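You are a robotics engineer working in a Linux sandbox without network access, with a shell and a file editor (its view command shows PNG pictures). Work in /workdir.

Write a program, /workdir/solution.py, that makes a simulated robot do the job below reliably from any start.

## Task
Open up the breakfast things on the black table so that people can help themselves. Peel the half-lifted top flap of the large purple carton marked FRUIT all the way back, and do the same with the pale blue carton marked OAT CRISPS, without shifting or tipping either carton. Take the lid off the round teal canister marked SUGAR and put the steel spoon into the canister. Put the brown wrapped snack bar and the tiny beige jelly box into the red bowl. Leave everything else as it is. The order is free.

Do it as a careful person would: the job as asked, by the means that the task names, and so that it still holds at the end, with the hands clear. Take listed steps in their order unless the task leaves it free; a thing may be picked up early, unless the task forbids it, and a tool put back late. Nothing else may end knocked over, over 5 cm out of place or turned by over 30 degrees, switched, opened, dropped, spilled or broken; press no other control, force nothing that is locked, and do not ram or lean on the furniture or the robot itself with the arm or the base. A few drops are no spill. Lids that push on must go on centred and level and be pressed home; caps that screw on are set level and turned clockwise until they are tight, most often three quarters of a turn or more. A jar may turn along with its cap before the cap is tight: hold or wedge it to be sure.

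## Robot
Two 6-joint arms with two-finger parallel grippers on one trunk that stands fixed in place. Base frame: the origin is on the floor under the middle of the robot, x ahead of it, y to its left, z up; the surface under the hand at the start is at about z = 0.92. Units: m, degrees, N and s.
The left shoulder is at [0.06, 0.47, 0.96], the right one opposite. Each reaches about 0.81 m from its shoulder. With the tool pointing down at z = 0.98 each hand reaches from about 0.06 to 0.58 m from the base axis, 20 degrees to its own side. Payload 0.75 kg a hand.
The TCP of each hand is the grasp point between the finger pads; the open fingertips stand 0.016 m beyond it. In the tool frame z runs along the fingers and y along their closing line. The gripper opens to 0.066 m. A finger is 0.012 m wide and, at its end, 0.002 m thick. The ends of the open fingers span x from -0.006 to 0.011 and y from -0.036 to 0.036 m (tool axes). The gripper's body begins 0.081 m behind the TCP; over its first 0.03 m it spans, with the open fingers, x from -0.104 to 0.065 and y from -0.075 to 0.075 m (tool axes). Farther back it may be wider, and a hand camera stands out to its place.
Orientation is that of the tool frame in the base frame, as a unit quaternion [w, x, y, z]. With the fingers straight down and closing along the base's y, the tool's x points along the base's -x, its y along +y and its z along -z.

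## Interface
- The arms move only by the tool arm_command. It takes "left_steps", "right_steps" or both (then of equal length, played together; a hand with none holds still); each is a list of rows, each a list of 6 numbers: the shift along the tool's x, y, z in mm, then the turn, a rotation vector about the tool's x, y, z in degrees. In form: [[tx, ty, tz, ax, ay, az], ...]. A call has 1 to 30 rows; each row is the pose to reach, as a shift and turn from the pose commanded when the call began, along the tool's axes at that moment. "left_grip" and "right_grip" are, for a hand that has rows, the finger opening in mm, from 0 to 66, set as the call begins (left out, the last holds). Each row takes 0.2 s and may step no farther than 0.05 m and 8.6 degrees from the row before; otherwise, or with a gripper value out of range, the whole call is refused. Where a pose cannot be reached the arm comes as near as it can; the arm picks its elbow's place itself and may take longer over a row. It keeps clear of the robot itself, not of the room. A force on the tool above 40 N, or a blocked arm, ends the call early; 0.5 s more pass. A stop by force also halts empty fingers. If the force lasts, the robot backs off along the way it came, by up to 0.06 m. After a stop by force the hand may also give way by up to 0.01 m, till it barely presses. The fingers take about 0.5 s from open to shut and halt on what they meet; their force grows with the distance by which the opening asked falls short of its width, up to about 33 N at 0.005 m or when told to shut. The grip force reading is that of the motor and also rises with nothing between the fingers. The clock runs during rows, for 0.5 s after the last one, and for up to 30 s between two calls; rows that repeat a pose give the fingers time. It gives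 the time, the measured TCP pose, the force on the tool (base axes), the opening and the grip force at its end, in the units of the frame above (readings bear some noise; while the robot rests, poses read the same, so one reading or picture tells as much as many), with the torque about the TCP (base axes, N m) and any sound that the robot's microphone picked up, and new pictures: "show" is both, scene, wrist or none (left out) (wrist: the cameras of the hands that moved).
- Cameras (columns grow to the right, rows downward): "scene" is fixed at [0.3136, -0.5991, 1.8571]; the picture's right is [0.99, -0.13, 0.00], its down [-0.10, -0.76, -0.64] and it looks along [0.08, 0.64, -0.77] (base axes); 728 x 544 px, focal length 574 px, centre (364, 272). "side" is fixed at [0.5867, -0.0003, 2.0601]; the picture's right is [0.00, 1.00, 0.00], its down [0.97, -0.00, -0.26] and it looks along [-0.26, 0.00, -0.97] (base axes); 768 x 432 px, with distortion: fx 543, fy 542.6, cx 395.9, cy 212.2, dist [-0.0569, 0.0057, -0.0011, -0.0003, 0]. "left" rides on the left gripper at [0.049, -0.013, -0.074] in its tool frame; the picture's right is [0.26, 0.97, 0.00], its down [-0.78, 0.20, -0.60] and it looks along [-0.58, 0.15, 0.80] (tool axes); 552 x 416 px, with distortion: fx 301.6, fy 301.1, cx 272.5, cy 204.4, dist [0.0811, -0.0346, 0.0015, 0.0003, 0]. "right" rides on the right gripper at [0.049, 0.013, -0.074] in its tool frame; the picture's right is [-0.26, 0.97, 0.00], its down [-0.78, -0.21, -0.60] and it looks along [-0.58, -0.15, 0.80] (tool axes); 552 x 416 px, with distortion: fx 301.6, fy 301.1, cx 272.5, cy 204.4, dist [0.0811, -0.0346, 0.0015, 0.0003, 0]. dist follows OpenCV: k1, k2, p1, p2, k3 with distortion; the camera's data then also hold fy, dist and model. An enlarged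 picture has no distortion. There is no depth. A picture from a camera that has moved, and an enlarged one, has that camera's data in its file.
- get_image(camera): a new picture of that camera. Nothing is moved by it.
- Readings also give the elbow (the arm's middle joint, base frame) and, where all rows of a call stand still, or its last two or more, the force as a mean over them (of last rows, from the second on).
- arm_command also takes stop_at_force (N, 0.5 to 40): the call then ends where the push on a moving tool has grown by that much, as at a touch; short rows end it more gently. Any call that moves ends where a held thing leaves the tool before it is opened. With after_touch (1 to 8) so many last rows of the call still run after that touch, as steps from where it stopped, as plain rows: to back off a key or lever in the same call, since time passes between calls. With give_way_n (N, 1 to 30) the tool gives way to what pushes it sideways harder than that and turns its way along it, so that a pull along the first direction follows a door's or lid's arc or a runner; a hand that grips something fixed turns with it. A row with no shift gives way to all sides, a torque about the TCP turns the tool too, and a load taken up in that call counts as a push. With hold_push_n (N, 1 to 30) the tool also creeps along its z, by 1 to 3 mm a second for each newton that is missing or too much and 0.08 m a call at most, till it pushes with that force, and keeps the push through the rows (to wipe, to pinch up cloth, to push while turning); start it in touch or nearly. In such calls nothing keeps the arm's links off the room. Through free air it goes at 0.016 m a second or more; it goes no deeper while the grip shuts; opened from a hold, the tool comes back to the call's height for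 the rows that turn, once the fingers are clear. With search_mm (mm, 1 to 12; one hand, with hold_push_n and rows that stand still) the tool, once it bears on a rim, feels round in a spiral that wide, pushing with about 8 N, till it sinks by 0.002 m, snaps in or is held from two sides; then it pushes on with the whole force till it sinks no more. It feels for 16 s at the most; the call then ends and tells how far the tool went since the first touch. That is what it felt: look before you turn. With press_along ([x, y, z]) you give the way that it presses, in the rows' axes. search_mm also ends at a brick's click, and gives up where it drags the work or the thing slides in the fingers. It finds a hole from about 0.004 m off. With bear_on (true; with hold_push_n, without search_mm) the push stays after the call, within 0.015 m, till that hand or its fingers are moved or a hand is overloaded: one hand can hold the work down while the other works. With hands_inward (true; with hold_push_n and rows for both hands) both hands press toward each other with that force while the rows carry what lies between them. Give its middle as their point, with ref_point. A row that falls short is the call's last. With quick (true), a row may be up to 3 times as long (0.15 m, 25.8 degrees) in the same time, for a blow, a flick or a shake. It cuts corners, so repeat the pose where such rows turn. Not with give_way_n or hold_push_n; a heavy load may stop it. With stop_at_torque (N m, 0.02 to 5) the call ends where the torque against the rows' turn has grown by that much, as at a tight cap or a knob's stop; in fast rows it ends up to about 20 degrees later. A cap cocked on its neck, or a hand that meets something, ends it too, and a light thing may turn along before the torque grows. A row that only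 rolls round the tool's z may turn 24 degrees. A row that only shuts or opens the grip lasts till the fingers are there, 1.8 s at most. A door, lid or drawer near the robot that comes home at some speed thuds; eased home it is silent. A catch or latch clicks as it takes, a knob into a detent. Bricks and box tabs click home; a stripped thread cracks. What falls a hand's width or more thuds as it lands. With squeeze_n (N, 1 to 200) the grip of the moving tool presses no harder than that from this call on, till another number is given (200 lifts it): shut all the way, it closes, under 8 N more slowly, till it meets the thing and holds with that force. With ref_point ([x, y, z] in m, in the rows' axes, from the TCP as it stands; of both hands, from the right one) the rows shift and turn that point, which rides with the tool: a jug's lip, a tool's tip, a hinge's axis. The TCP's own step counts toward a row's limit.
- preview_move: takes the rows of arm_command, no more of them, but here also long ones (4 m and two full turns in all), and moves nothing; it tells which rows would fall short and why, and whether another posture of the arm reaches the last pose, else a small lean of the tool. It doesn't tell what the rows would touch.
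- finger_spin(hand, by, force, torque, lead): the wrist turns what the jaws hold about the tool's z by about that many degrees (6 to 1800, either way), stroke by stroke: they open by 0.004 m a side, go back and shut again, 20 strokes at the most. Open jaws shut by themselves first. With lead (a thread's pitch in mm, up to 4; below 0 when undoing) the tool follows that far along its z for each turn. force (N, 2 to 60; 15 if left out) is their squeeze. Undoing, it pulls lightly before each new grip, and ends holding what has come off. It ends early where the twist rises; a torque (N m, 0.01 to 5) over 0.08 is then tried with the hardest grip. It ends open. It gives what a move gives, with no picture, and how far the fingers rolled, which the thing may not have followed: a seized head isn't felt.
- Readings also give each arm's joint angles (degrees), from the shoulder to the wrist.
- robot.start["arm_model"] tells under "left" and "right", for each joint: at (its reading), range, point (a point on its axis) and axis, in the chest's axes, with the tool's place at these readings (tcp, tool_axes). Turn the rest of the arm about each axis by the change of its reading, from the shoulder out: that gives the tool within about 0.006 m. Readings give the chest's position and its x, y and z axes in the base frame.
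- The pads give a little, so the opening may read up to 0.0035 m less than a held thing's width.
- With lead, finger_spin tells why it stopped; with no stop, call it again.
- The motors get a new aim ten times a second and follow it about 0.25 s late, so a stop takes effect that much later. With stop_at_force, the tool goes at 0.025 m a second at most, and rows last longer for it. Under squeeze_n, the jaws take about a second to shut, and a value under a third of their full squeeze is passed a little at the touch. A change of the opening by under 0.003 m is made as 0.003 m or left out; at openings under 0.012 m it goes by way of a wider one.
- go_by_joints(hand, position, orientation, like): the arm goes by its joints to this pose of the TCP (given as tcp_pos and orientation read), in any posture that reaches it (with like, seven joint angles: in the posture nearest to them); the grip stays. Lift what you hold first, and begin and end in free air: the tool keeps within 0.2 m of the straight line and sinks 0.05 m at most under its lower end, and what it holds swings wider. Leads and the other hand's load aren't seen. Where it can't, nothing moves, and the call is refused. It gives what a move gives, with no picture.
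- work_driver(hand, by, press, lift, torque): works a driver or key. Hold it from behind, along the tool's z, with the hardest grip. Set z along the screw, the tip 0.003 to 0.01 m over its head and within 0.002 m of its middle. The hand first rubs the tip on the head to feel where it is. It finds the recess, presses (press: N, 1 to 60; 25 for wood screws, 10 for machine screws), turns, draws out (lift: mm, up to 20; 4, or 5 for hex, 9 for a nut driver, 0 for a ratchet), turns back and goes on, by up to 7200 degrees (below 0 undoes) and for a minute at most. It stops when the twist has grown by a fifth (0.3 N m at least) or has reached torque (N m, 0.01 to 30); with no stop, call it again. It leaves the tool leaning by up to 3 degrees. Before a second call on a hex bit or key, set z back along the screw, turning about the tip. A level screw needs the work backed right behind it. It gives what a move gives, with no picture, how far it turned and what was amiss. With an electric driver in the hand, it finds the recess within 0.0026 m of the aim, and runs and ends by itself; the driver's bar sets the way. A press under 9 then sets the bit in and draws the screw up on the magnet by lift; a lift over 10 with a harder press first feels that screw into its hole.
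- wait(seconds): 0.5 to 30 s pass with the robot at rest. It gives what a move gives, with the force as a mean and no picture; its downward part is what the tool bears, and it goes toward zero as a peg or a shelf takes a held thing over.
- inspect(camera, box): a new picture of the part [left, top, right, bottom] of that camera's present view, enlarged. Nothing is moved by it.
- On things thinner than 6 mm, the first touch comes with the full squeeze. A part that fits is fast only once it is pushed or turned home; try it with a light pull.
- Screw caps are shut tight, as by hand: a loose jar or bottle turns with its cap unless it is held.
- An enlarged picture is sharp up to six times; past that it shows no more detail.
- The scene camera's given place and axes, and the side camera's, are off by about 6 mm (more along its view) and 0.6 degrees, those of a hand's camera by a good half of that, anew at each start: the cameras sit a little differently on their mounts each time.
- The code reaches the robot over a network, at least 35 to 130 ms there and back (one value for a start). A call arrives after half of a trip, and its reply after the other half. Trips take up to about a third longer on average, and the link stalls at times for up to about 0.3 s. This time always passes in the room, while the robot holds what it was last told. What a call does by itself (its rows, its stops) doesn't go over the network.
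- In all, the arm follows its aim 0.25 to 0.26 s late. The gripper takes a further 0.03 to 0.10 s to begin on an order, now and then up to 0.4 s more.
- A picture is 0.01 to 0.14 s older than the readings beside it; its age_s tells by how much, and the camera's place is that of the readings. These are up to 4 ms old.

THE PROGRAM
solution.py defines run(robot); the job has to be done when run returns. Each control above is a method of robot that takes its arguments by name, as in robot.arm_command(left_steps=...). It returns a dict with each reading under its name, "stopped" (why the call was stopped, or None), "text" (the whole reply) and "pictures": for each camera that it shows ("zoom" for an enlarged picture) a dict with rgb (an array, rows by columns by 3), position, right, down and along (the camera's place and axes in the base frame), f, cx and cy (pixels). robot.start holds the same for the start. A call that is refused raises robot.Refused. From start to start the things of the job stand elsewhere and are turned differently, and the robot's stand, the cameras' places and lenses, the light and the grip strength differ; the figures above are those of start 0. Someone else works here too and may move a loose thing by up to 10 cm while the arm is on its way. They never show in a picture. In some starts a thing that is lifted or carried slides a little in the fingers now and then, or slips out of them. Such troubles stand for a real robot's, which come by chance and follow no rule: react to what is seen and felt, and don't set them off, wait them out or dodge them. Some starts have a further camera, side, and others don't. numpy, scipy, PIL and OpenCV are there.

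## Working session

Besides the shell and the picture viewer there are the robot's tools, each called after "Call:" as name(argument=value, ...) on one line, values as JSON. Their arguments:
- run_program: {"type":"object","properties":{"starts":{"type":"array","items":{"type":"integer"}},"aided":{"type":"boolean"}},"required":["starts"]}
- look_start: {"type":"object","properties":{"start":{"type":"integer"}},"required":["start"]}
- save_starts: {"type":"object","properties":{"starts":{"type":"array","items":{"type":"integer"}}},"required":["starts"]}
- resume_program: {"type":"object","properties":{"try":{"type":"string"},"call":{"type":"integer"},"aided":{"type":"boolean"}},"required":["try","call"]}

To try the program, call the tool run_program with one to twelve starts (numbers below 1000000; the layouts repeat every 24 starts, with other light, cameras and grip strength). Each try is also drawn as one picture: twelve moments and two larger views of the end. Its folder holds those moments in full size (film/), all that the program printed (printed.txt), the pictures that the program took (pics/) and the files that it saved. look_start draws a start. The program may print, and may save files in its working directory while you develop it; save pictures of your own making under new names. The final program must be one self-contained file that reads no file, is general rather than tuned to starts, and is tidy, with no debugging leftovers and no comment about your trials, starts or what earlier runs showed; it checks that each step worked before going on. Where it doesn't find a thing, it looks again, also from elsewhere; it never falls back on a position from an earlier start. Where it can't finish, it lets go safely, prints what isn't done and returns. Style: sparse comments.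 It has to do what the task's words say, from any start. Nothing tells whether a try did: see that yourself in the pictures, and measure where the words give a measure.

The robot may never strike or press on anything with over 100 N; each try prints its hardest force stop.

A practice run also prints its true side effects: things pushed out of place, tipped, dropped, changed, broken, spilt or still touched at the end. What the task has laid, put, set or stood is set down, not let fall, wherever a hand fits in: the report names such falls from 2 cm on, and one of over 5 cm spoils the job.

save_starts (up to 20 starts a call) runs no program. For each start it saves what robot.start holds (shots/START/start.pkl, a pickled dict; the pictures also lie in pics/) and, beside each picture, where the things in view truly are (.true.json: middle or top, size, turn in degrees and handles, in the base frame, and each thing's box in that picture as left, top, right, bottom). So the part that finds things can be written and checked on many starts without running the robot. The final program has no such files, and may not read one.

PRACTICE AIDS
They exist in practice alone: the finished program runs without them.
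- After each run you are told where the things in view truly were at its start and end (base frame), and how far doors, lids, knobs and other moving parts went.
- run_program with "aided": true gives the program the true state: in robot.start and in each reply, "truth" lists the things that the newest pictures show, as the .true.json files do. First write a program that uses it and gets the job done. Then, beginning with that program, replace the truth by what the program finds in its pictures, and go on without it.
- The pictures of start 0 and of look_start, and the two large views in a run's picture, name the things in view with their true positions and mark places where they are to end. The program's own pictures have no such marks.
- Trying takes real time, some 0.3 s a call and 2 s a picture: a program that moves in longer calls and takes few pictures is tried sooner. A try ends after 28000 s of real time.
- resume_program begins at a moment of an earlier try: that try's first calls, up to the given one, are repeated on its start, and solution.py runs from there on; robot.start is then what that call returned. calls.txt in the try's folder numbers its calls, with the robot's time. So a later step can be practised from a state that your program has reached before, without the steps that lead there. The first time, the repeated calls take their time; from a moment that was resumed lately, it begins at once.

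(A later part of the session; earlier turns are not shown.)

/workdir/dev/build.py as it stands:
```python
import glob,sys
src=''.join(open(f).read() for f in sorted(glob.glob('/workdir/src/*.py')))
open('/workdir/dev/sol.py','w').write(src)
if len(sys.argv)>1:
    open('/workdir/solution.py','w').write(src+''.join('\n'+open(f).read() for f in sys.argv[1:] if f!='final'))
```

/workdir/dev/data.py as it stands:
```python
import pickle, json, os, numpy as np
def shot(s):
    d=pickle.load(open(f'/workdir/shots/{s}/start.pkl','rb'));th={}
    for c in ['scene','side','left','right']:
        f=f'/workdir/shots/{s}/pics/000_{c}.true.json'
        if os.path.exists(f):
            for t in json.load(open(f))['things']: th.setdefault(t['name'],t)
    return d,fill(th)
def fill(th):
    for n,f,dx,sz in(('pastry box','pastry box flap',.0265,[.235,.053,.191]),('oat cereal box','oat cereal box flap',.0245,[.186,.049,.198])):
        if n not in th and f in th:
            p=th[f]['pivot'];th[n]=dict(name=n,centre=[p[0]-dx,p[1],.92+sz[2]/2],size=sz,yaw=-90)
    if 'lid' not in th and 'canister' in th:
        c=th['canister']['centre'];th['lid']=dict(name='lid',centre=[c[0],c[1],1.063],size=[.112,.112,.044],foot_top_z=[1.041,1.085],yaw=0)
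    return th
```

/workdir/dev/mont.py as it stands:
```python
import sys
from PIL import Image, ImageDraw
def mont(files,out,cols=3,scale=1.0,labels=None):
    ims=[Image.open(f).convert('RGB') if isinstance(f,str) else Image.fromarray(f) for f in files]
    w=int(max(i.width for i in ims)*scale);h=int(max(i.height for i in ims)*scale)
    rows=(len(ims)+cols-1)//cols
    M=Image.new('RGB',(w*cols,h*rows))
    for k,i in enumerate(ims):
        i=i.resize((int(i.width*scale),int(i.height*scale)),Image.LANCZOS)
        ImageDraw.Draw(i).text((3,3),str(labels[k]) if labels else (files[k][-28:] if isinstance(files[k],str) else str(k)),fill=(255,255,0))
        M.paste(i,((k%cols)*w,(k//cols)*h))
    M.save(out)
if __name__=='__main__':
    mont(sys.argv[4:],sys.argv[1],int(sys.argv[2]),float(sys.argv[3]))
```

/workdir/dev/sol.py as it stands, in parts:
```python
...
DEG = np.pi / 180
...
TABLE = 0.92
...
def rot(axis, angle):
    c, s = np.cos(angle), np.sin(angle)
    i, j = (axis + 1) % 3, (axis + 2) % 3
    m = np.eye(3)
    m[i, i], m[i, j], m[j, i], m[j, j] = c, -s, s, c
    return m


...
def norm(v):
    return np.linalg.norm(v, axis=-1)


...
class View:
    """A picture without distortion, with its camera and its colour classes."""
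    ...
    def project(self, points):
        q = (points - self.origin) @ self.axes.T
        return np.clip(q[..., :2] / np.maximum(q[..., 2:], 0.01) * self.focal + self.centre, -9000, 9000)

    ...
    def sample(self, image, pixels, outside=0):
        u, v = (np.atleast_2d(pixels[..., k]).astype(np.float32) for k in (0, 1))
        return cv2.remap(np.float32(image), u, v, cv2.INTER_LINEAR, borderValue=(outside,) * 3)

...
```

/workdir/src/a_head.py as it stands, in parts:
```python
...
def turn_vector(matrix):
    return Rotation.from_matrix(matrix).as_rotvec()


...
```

View /workdir/start0/pics/000_scene.png

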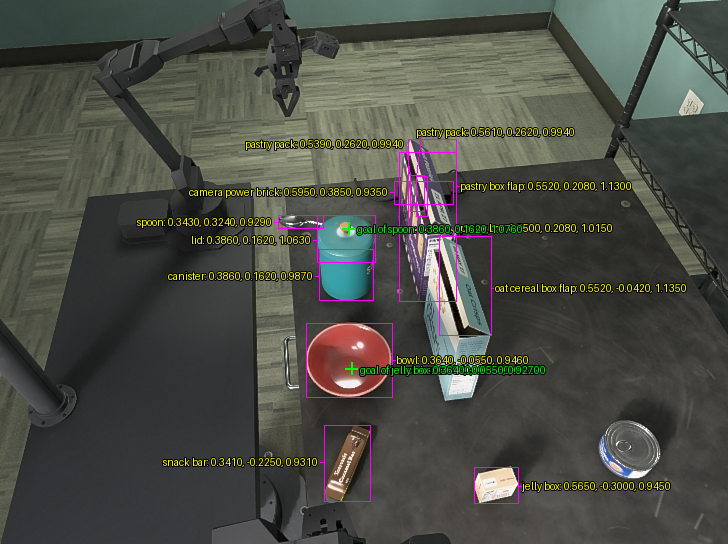

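```bash
cd /workdir && ls runs/005_start0/pics | head -50 | tr '\n' ' '; cat dev/e3.py; cat dev/pnp.py; python3 dev/mont.py view/m.png 3 0.8 $(ls runs/005_start0/pics/*left.png | sed -n '2p;8p') $(ls runs/005_start7/pics/*right.png | sed -n '2p') $(ls runs/005_start21/pics/*right.png | sed -n '2p;8p') shots/3/pics/000_left.png
```

```text
000_left.json 000_left.png 000_right.json 000_right.png 000_scene.json 000_scene.png 000_side.json 000_side.png 002_left.json 002_left.png 003_left.json 003_left.png 005_left.json 005_left.png 006_left.json 006_left.png 007_left.json 007_left.png 008_left.json 008_left.png 010_left.json 010_left.png 011_left.json 011_left.png 012_left.json 012_left.png 013_left.json 013_left.png 015_left.json 015_left.png 016_left.json 016_left.png 017_left.json 017_left.png 018_left.json 018_left.png 020_left.json 020_left.png 021_left.json 021_left.png 022_left.json 022_left.png 024_left.json 024_left.png 025_left.json 025_left.png 029_right.json 029_right.png 031_right.json 031_right.png def run(robot):
    LOG.append(('start',None,robot.start))
    A=Arm(robot,'left');c=robot.start['pictures']['scene']
    p=np.array([.40,.62,1.2]);ray=p-[.08,0,0]-c['position'];ray/=np.linalg.norm(ray)
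    A.move([.35,.55,1.2],tool(10,45))
    z=np.array([1,0,0.]);z-=ray*(z@ray);z/=np.linalg.norm(z)
    R=np.c_[np.cross(ray,z),ray,z]
    A.settle(p,R);zoom(robot,'scene',p-z*.1,75)
    R2=R@Rot.from_euler('z',-90,degrees=True).as_matrix()
    A.settle(p,R2);zoom(robot,'scene',p-z*.1,75)
    A.move(A.cmd[0],grip=0,hold=4);zoom(robot,'scene',p-z*.1,75)
    A.move(A.cmd[0],grip=66,hold=4)
    A.move([.3,.62,1.16],tool(30,90),show='wrist')
    r=robot.inspect(camera='left',box=[140,90,440,260]);LOG.append(('zoom',None,r))
    pickle.dump(LOG,open('log.pkl','wb'))
# dev: true wrist-camera pose from the carton fronts (SIFT against a rectified texture)
import sys; sys.path.insert(0,'dev')
from ov import *
from scipy.optimize import least_squares
from scipy.ndimage import map_coordinates
DIM={'left':(.235,.053,.191,.027),'right':(.186,.049,.198,.024)}
FL={'left':'pastry box flap','right':'oat cereal box flap'}
def corr(c,d,tcp):
    R=Rot.from_rotvec(d[:3]).as_matrix();o=dict(c)
    o['position']=tcp+R@(c['position']-tcp)+d[3:]
    for k in('right','down','along'): o[k]=R@c[k]
    return o
def face(h,piv,a,b):
    L,W,Hh,_=DIM[h]
    return np.stack([np.full(np.shape(a),piv[0]-W),piv[1]+(.5-a)*L,.92+(1-b)*Hh],-1)
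def edgefit(c,h,piv,tcp,d0,rng=(12,8,5,3,2,2)):
    t=np.linspace(.03,.97,40);z=0*t
    E=[(t,z,1e-3,0),(t,z+1,1e-3,0),(z,t,0,1e-3),(z+1,t,0,1e-3)]
    P=np.vstack([face(h,piv,a,b) for a,b,_,_ in E]);P2=np.vstack([face(h,piv,a+da,b+db) for a,b,da,db in E])
    im=cv2.GaussianBlur(np.sqrt(c['rgb'].astype(np.float32)),(0,0),.8);d=d0.copy()
    for R_ in rng:
        cc=corr(c,d,tcp);uv=proj(cc,P);tg=proj(cc,P2)-uv;n=tg[:,::-1]*[1,-1]/np.linalg.norm(tg,axis=1)[:,None]
        s=np.arange(-R_-.25,R_+.3,.25);q=uv[:,None]+n[:,None]*s[None,:,None]
        v=np.stack([map_coordinates(im[...,k],[q[...,1],q[...,0]],order=1,cval=np.nan) for k in range(3)],-1)
        g=np.linalg.norm(v[:,2:]-v[:,:-2],axis=-1);ok=np.isfinite(g).all(1);g=np.nan_to_num(g);k=g.argmax(1);ok&=g.max(1)>.5
        tgt=uv+n*s[1:-1][k][:,None]
        f=lambda x:np.r_[((proj(corr(c,x,tcp),P[ok])-tgt[ok])*n[ok]).sum(1),x[:3]/.1,x[3:]/.02]
        d=least_squares(f,d,loss='cauchy',f_scale=R_/4,x_scale=.01).x
    return d,np.median(abs(f(d)))
def rect(c,h,piv,s=2000):
    L,W,Hh,_=DIM[h];a,b=np.meshgrid((np.arange(int(L*s))+.5)/int(L*s),(np.arange(int(Hh*s))+.5)/int(Hh*s))
    uv=proj(c,face(h,piv,a,b)).reshape(a.shape+(2,)).astype(np.float32)
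    return cv2.remap(c['rgb'],uv[...,0],uv[...,1],cv2.INTER_CUBIC)
sift=cv2.SIFT_create(contrastThreshold=.02)
def feats(im): return sift.detectAndCompute(cv2.cvtColor(im,cv2.COLOR_RGB2GRAY),None)
def solve(c,h,piv,tcp,tex,d=None):
    d=np.zeros(6) if d is None else d;k0,f0=tex['k']
    for it in range(3):
        cc=corr(c,d,tcp);im=rect(cc,h,piv);k1,f1=feats(im)
        if f1 is None or len(k1)<8: return None
        m=[a for a,b in cv2.BFMatcher().knnMatch(f1,f0,k=2) if a.distance<.8*b.distance]
        p1=np.array([k1[a.queryIdx].pt for a in m]);p0=np.array([k0[a.trainIdx].pt for a in m])
        if len(m)<10: return None
        ok=np.linalg.norm(p1-p0,axis=1)<(90 if it==0 else 8)
        if ok.sum()<10: return None
        Hm,inl=cv2.findHomography(p0[ok],p1[ok],cv2.RANSAC,2.5);inl=inl.ravel()>0
        p0,p1=p0[ok][inl],p1[ok][inl];sz=np.array(im.shape[1::-1])
        P=face(h,piv,*((p0+.5)/sz).T);uv=proj(cc,face(h,piv,*((p1+.5)/sz).T))
        d=least_squares(lambda x:np.r_[(proj(corr(c,x,tcp),P)-uv).ravel(),x[:3]/.2,x[3:]/.03],d,loss='soft_l1',f_scale=.5,x_scale=.01).x
    return d,len(P)
def load(f,hh):
    L=pickle.load(open(f,'rb'));piv=np.array([t for t in L[0][2]['truth'] if t['name']==FL[hh]][0]['pivot'])
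    return piv,[(r['pictures'][h],np.array(r[h+'_tcp_pos']),r) for h,_,r in L if h in r['pictures'] and h==hh]
```

View /workdir/view/m.png

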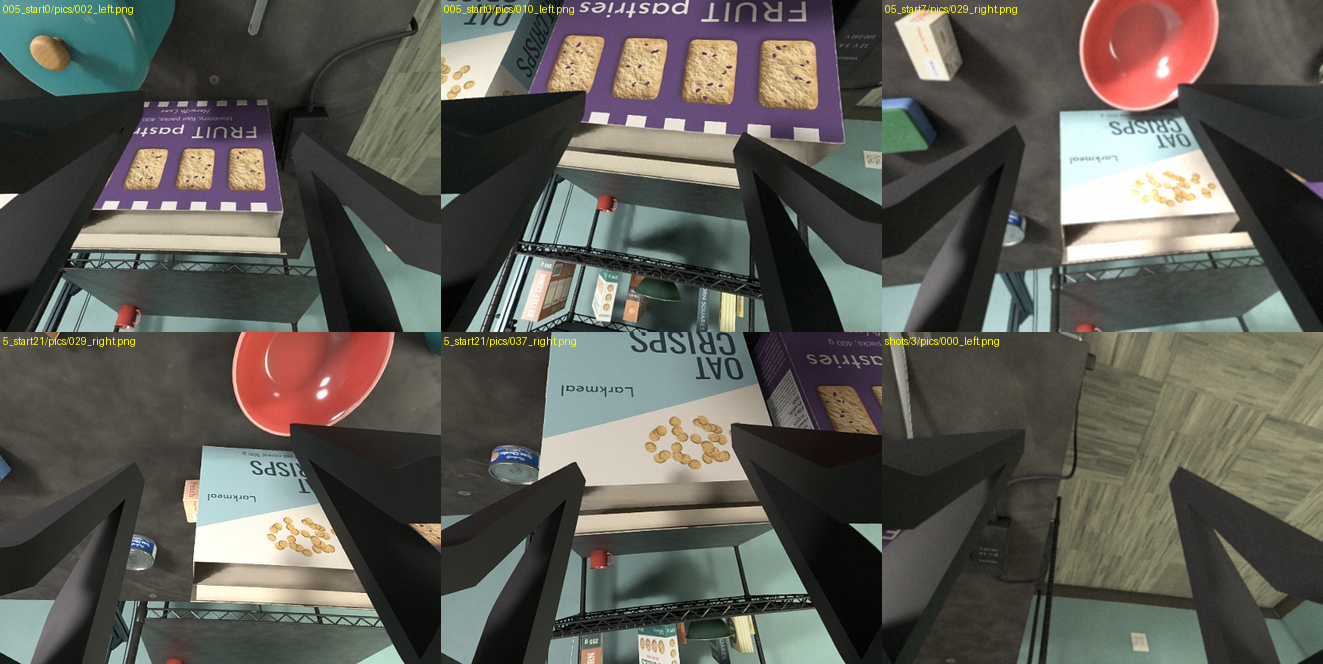

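```bash
cd /workdir && cat > dev/layout.py <<'EOF'
import sys; sys.path.insert(0,'dev')
from sol import *
from data import *
from mont import mont
ims=[]
S=400
def px(p): return (int((0.72-p[1])*S),int((0.8-p[0])*S))
for s in range(24):
    d,th=shot(s)
    v=View(d['pictures']['side'])
    y,x=np.meshgrid(0.72-np.arange(int(1.35*S))/S,0.8-np.arange(int(.62*S))/S)
    im=np.uint8(np.clip(v.sample(v.rgb,v.project(np.stack([x,y,x*0+TABLE],-1)))*1.3,0,255)).copy()
    ims.append(im)
mont(ims[:12],'view/m.png',3,1.0,list(range(12)))
mont(ims[12:],'view/m2.png',3,1.0,list(range(12,24)))
import collections
D=collections.defaultdict(list)
for s in range(24):
    d,th=shot(s)
    for n,t in th.items():
        if n in('pastry box','oat cereal box','canister','lid','spoon','bowl','snack bar','jelly box','pastry pack') or 'flap' in n: continue
        dd={m:norm(np.array(t['centre'][:2])-th[m]['centre'][:2]) for m in('snack bar','jelly box','spoon','bowl','canister') if m in th}
        m=min(dd,key=dd.get)
        D[n].append((round(dd[m],3),m,s,t.get('size')))
for n,l in D.items(): print(n,len(l),l[0][3],[x[:3] for x in sorted(l,key=lambda x:x[0])[:4]])
EOF
python3 dev/build.py && python3 dev/layout.py
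```

```text
sponge 24 None [(np.float64(0.091), 'jelly box', 2), (np.float64(0.094), 'jelly box', 10), (np.float64(0.106), 'jelly box', 9), (np.float64(0.136), 'jelly box', 20)]
raisin box 23 [0.098, 0.036, 0.135] [(np.float64(0.277), 'snack bar', 19), (np.float64(0.287), 'jelly box', 5), (np.float64(0.287), 'jelly box', 9), (np.float64(0.299), 'snack bar', 6)]
camera power brick 24 [0.05, 0.118, 0.03] [(np.float64(0.197), 'spoon', 2), (np.float64(0.216), 'spoon', 22), (np.float64(0.217), 'spoon', 3), (np.float64(0.235), 'spoon', 14)]
shortbread box 20 [0.15, 0.045, 0.075] [(np.float64(0.186), 'jelly box', 9), (np.float64(0.22), 'snack bar', 19), (np.float64(0.254), 'jelly box', 8), (np.float64(0.259), 'jelly box', 5)]
can of soup 20 [0.075, 0.075, 0.11] [(np.float64(0.262), 'jelly box', 9), (np.float64(0.273), 'snack bar', 19), (np.float64(0.3), 'jelly box', 5), (np.float64(0.309), 'jelly box', 8)]
rice cake box 10 [0.125, 0.05, 0.17] [(np.float64(0.399), 'snack bar', 19), (np.float64(0.402), 'jelly box', 9), (np.float64(0.413), 'jelly box', 5), (np.float64(0.426), 'snack bar', 6)]
right table drawer 19 None [(np.float64(0.058), 'snack bar', 19), (np.float64(0.085), 'jelly box', 5), (np.float64(0.092), 'jelly box', 8), (np.float64(0.104), 'snack bar', 6)]
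camera mains cord 13 None [(np.float64(0.186), 'spoon', 21), (np.float64(0.205), 'spoon', 23), (np.float64(0.222), 'spoon', 13), (np.float64(0.223), 'spoon', 12)]
can of vegetables 2 [0.068, 0.068, 0.082] [(np.float64(0.4), 'jelly box', 9), (np.float64(0.414), 'snack bar', 19)]
```

View /workdir/view/m.png

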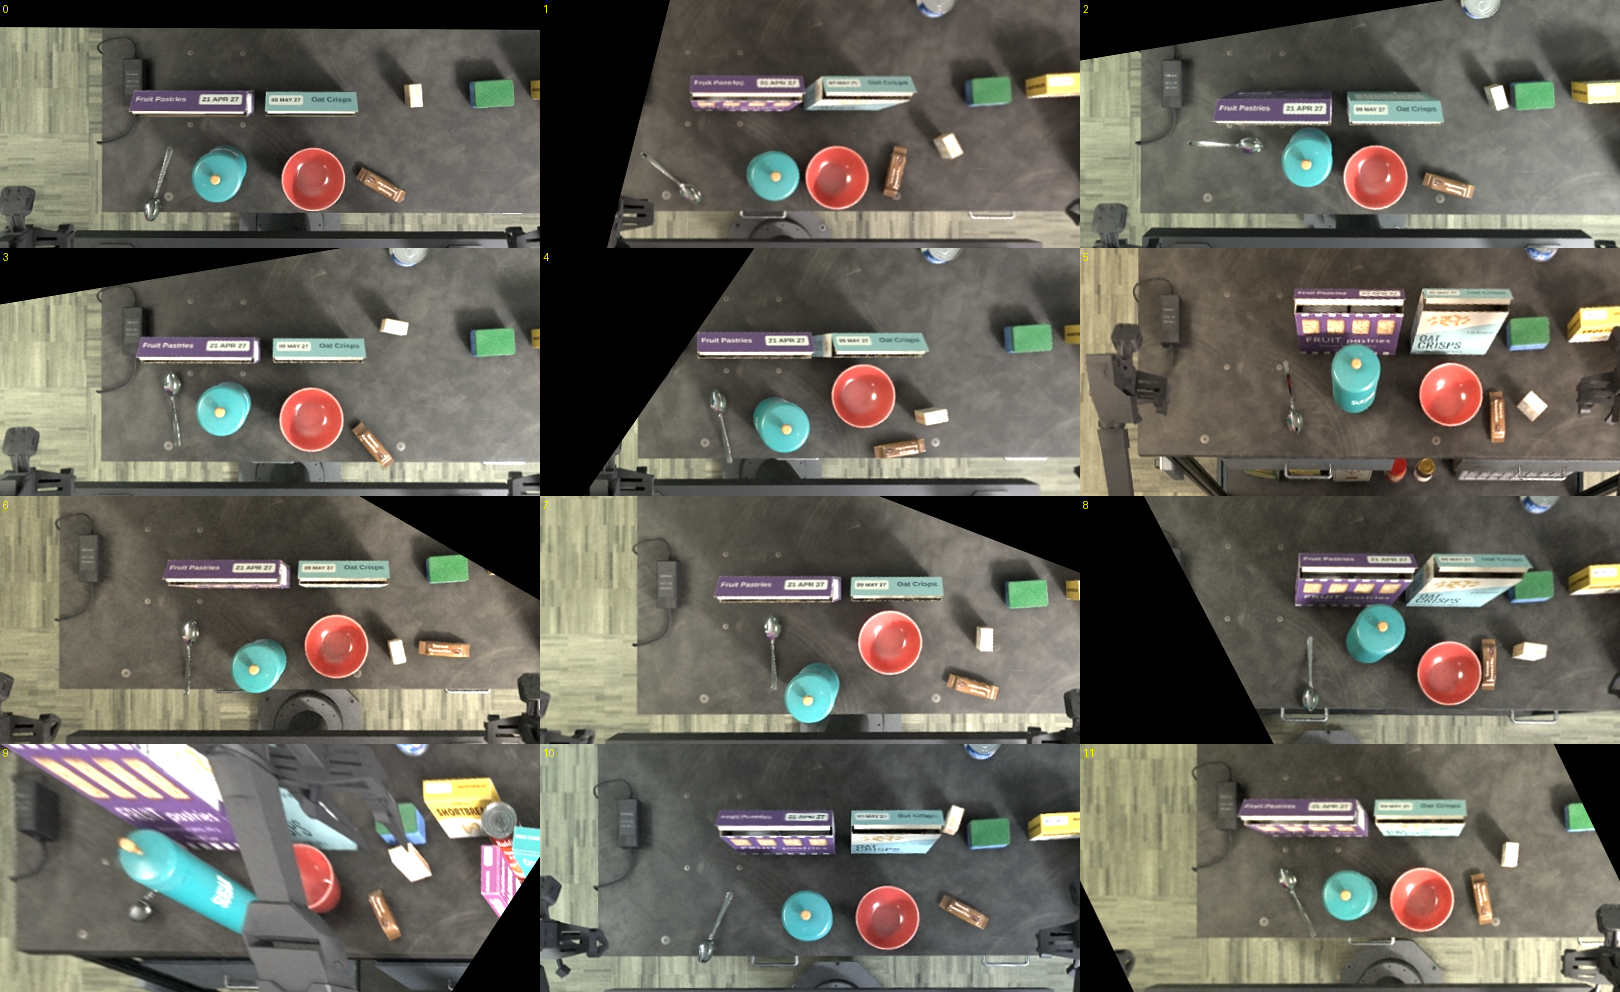

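View /workdir/view/m2.png

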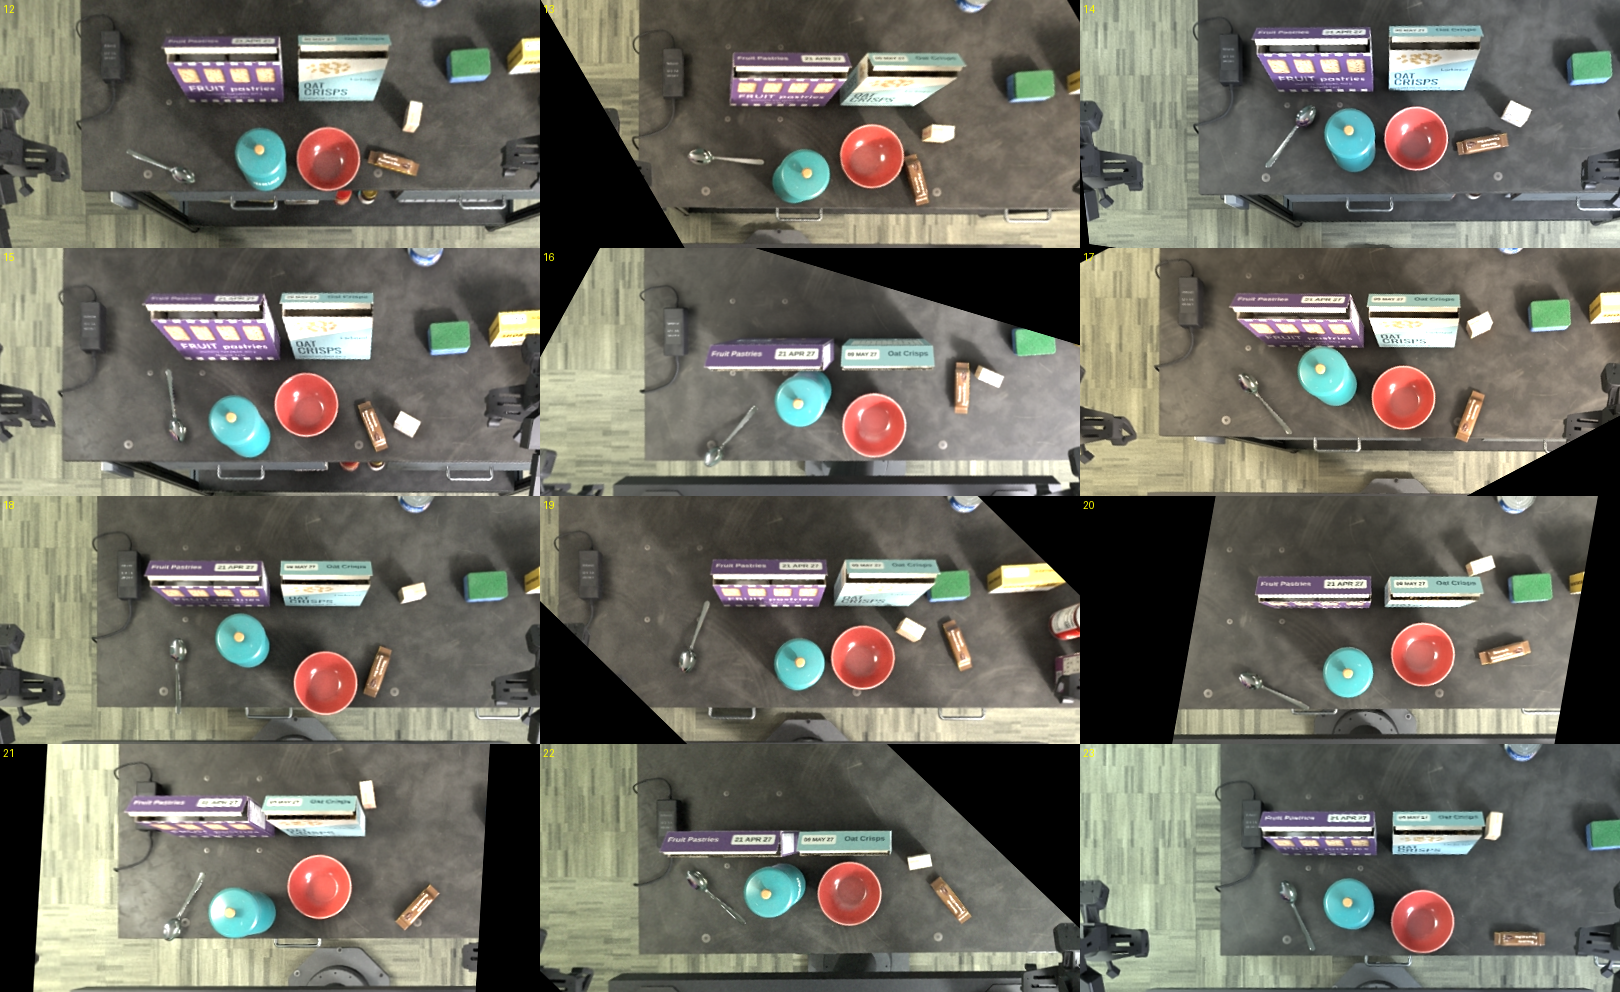

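```bash
cd /workdir
cat > src/e_kinematics.py <<'EOF'


UPPER_ARM, FOREARM, HAND = 0.3059, 0.300, 0.1998
JOINT_RANGE = np.array([[-170, -85, 22, -160, 14, -168], [170, 77, 150, 160, 121, 168]]) * DEG
WIDE = 0.066


def pointing(azimuth, pitch, roll=0.0):
    """Tool axes that point along an azimuth and below the level by a pitch."""
    return rot(2, azimuth) @ rot(1, np.pi / 2 + pitch) @ rot(2, roll)


def forward(shoulder, q):
    """TCP, tool axes, elbow and wrist at these joint angles."""
    upper, fore = rot(2, q[0]) @ rot(1, q[1]), rot(2, q[0]) @ rot(1, q[1] + q[2])
    axes = fore @ rot(2, q[3]) @ rot(1, q[4]) @ rot(2, q[5])
    elbow = shoulder + UPPER_ARM * upper[:, 2]
    wrist = elbow + FOREARM * fore[:, 2]
    return wrist + HAND * axes[:, 2], axes, elbow, wrist


def inverse(shoulder, pos, axes):
    v = pos - HAND * axes[:, 2] - shoulder
    bend = np.arccos(np.clip((v @ v - UPPER_ARM ** 2 - FOREARM ** 2) / (2 * UPPER_ARM * FOREARM), -1, 1))
    waist = np.arctan2(v[1], v[0])
    lean = np.arctan2(norm(v[:2]), v[2]) - np.arctan2(FOREARM * np.sin(bend), UPPER_ARM + FOREARM * np.cos(bend))
    m = (rot(2, waist) @ rot(1, lean + bend)).T @ axes
    return np.array([waist, lean, bend, np.arctan2(m[1, 2], m[0, 2]), np.arccos(np.clip(m[2, 2], -1, 1)),
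                     np.arctan2(m[2, 1], -m[2, 0])])


def in_range(q):
    return bool(((q > JOINT_RANGE[0]) & (q < JOINT_RANGE[1])).all())


def finger(opening, side, levels=(0.016, 0.004, -0.008, -0.02, -0.032, -0.044, -0.056)):
    """Points along the four edges of one finger, in the tool frame."""
    return np.array([[x * (0.006 + 0.34 * (0.016 - z)), side * (opening / 2 + y * (0.002 + 0.36 * (0.016 - z))), z]
                     for z in levels for x in (-1, 1) for y in (0, 1)])


def hand_balls(opening):
    """The gripper as rows of x, y, z and radius in the tool frame."""
    fingers = np.vstack([finger(opening, -1), finger(opening, 1)])
    body = [[0, y, -0.085, 0.026] for y in (-0.055, -0.028, 0, 0.028, 0.055)]
    body += [[0.053, y, -0.084, 0.018] for y in (-0.015, 0.015)]
    body += [[0.035, 0, -0.105, 0.022], [-0.008, 0, -0.118, 0.035], [-0.05, 0, -0.125, 0.02],
             [-0.088, 0, -0.118, 0.034], [0, 0, -0.16, 0.032], [0, 0, -0.2, 0.038]]
    return np.vstack([np.c_[fingers, np.zeros(len(fingers))], body])


def arm_balls(shoulder, q, hand):
    pos, axes, elbow, wrist = forward(shoulder, q)
    links = np.vstack([np.linspace(shoulder, elbow, 8), np.linspace(elbow, wrist, 9)])
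    return np.vstack([hand[:, :3] @ axes.T + pos, links]), np.r_[hand[:, 3], np.full(len(links), 0.04)]
EOF
cat > dev/e4.py <<'EOF'
import pickle
LOG=[]
class A0:
    def __init__(s,robot,h):
        s.robot,s.h=robot,h;s.S=np.array([.06,.47 if h=='left' else -.47,.96]);s.r=robot.start
    def pose(s):
        w,*v=s.r[s.h+'_orientation'];return np.array(s.r[s.h+'_tcp_pos']),Rotation.from_quat([*v,w]).as_matrix()
    def go(s,goal,**kw):
        while True:
            p0,R0=s.pose();q0=inverse(s.S,p0,R0)
            P=[forward(s.S,q)[:2] for q in np.linspace(q0,goal,41)]
            n=int(max(max(norm(a[0]-b[0])/.045,norm(turn_vector(a[1].T@b[1]))/(7*DEG)) for a,b in zip(P,P[1:]))*40)+1
            P=[forward(s.S,q)[:2] for q in np.linspace(q0,goal,n+1)[1:18]]
            rows=[list(np.r_[R0.T@(p-p0)*1000,turn_vector(R0.T@R)/DEG]) for p,R in P]
            s.r=s.robot.arm_command(**{s.h+'_steps':rows+rows[-1:]},**(kw if n<=17 else {}))
            if s.r['stopped']: print(s.r['text']);return
            if n<=17: return
def T(r,n):
    return [t for t in r['truth'] if t['name']==n]
def run(robot):
    rng=np.random.default_rng(1)
    LOG.append(('start',robot.start))
    th={}
    for t in robot.start['truth']: th[t['name']]=t
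    pf=np.array(th['pastry box flap']['pivot']);po=np.array(th['oat cereal box flap']['pivot'])
    def gap(P,r):
        g=[P[:,2]-TABLE]
        for c,h in((pf-[.02,0,.1],[.035,.12,.14]),(po-[.02,0,.1],[.035,.095,.14]),(th['canister']['centre'],[.056,.056,.1]),(th['bowl']['centre'],[.075,.075,.03])):
            g.append(norm(np.maximum(abs(P-c)-h,0)))
        g[0]=np.where(P[:,0]>.25,g[0]-.03,1)
        return (np.min(g,0)-r).min()
    for h,names in(('left',['canister','spoon','pastry box flap','canister','pastry box flap']),('right',['bowl','snack bar','oat cereal box flap','jelly box','oat cereal box flap'])):
        A=A0(robot,h);c=robot.start['pictures'][h];p0,R0=A.pose();home=inverse(A.S,p0,R0)
        cp=R0.T@(c['position']-p0);al=R0.T@(np.array(c['along'])-.25*np.array(c['down']));al/=norm(al)
        hb=hand_balls(WIDE);cur=home
        for n in names*3:
            if n not in th: continue
            tg=np.array(th[n]['centre'])-[0,0,.08*('flap' in n)]
            for tr in range(3000):
                az=np.arctan2(*(tg-A.S)[1::-1])+rng.uniform(-.5,.5)
                R=pointing(az,rng.uniform(40,105)*DEG,rng.choice([0,0,1])*rng.uniform(-165,165)*DEG)
                if 'flap' in n and (R@al)[0]<.55: continue
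                p=tg-R@(cp+al*rng.uniform(.2,.42));q=inverse(A.S,p,R)
                if in_range(q) and p[0]>.22 and all(gap(*arm_balls(A.S,x,hb))>.035 for x in np.r_[np.linspace(cur,q,16),np.linspace(home,q,16)]): break
            else: print('none',n);continue
            A.go(q,show='wrist');cur=q;LOG.append((h,A.r,n))
            p1,R1=A.pose();print(h,n,np.round(q/DEG),np.round((p1-p)*1000,1),np.round(turn_vector(R1@R.T)/DEG,1))
        A.go(home)
    pickle.dump(LOG,open('log.pkl','wb'))
EOF
python3 dev/build.py dev/e4.py
```

```text
(no output)
```

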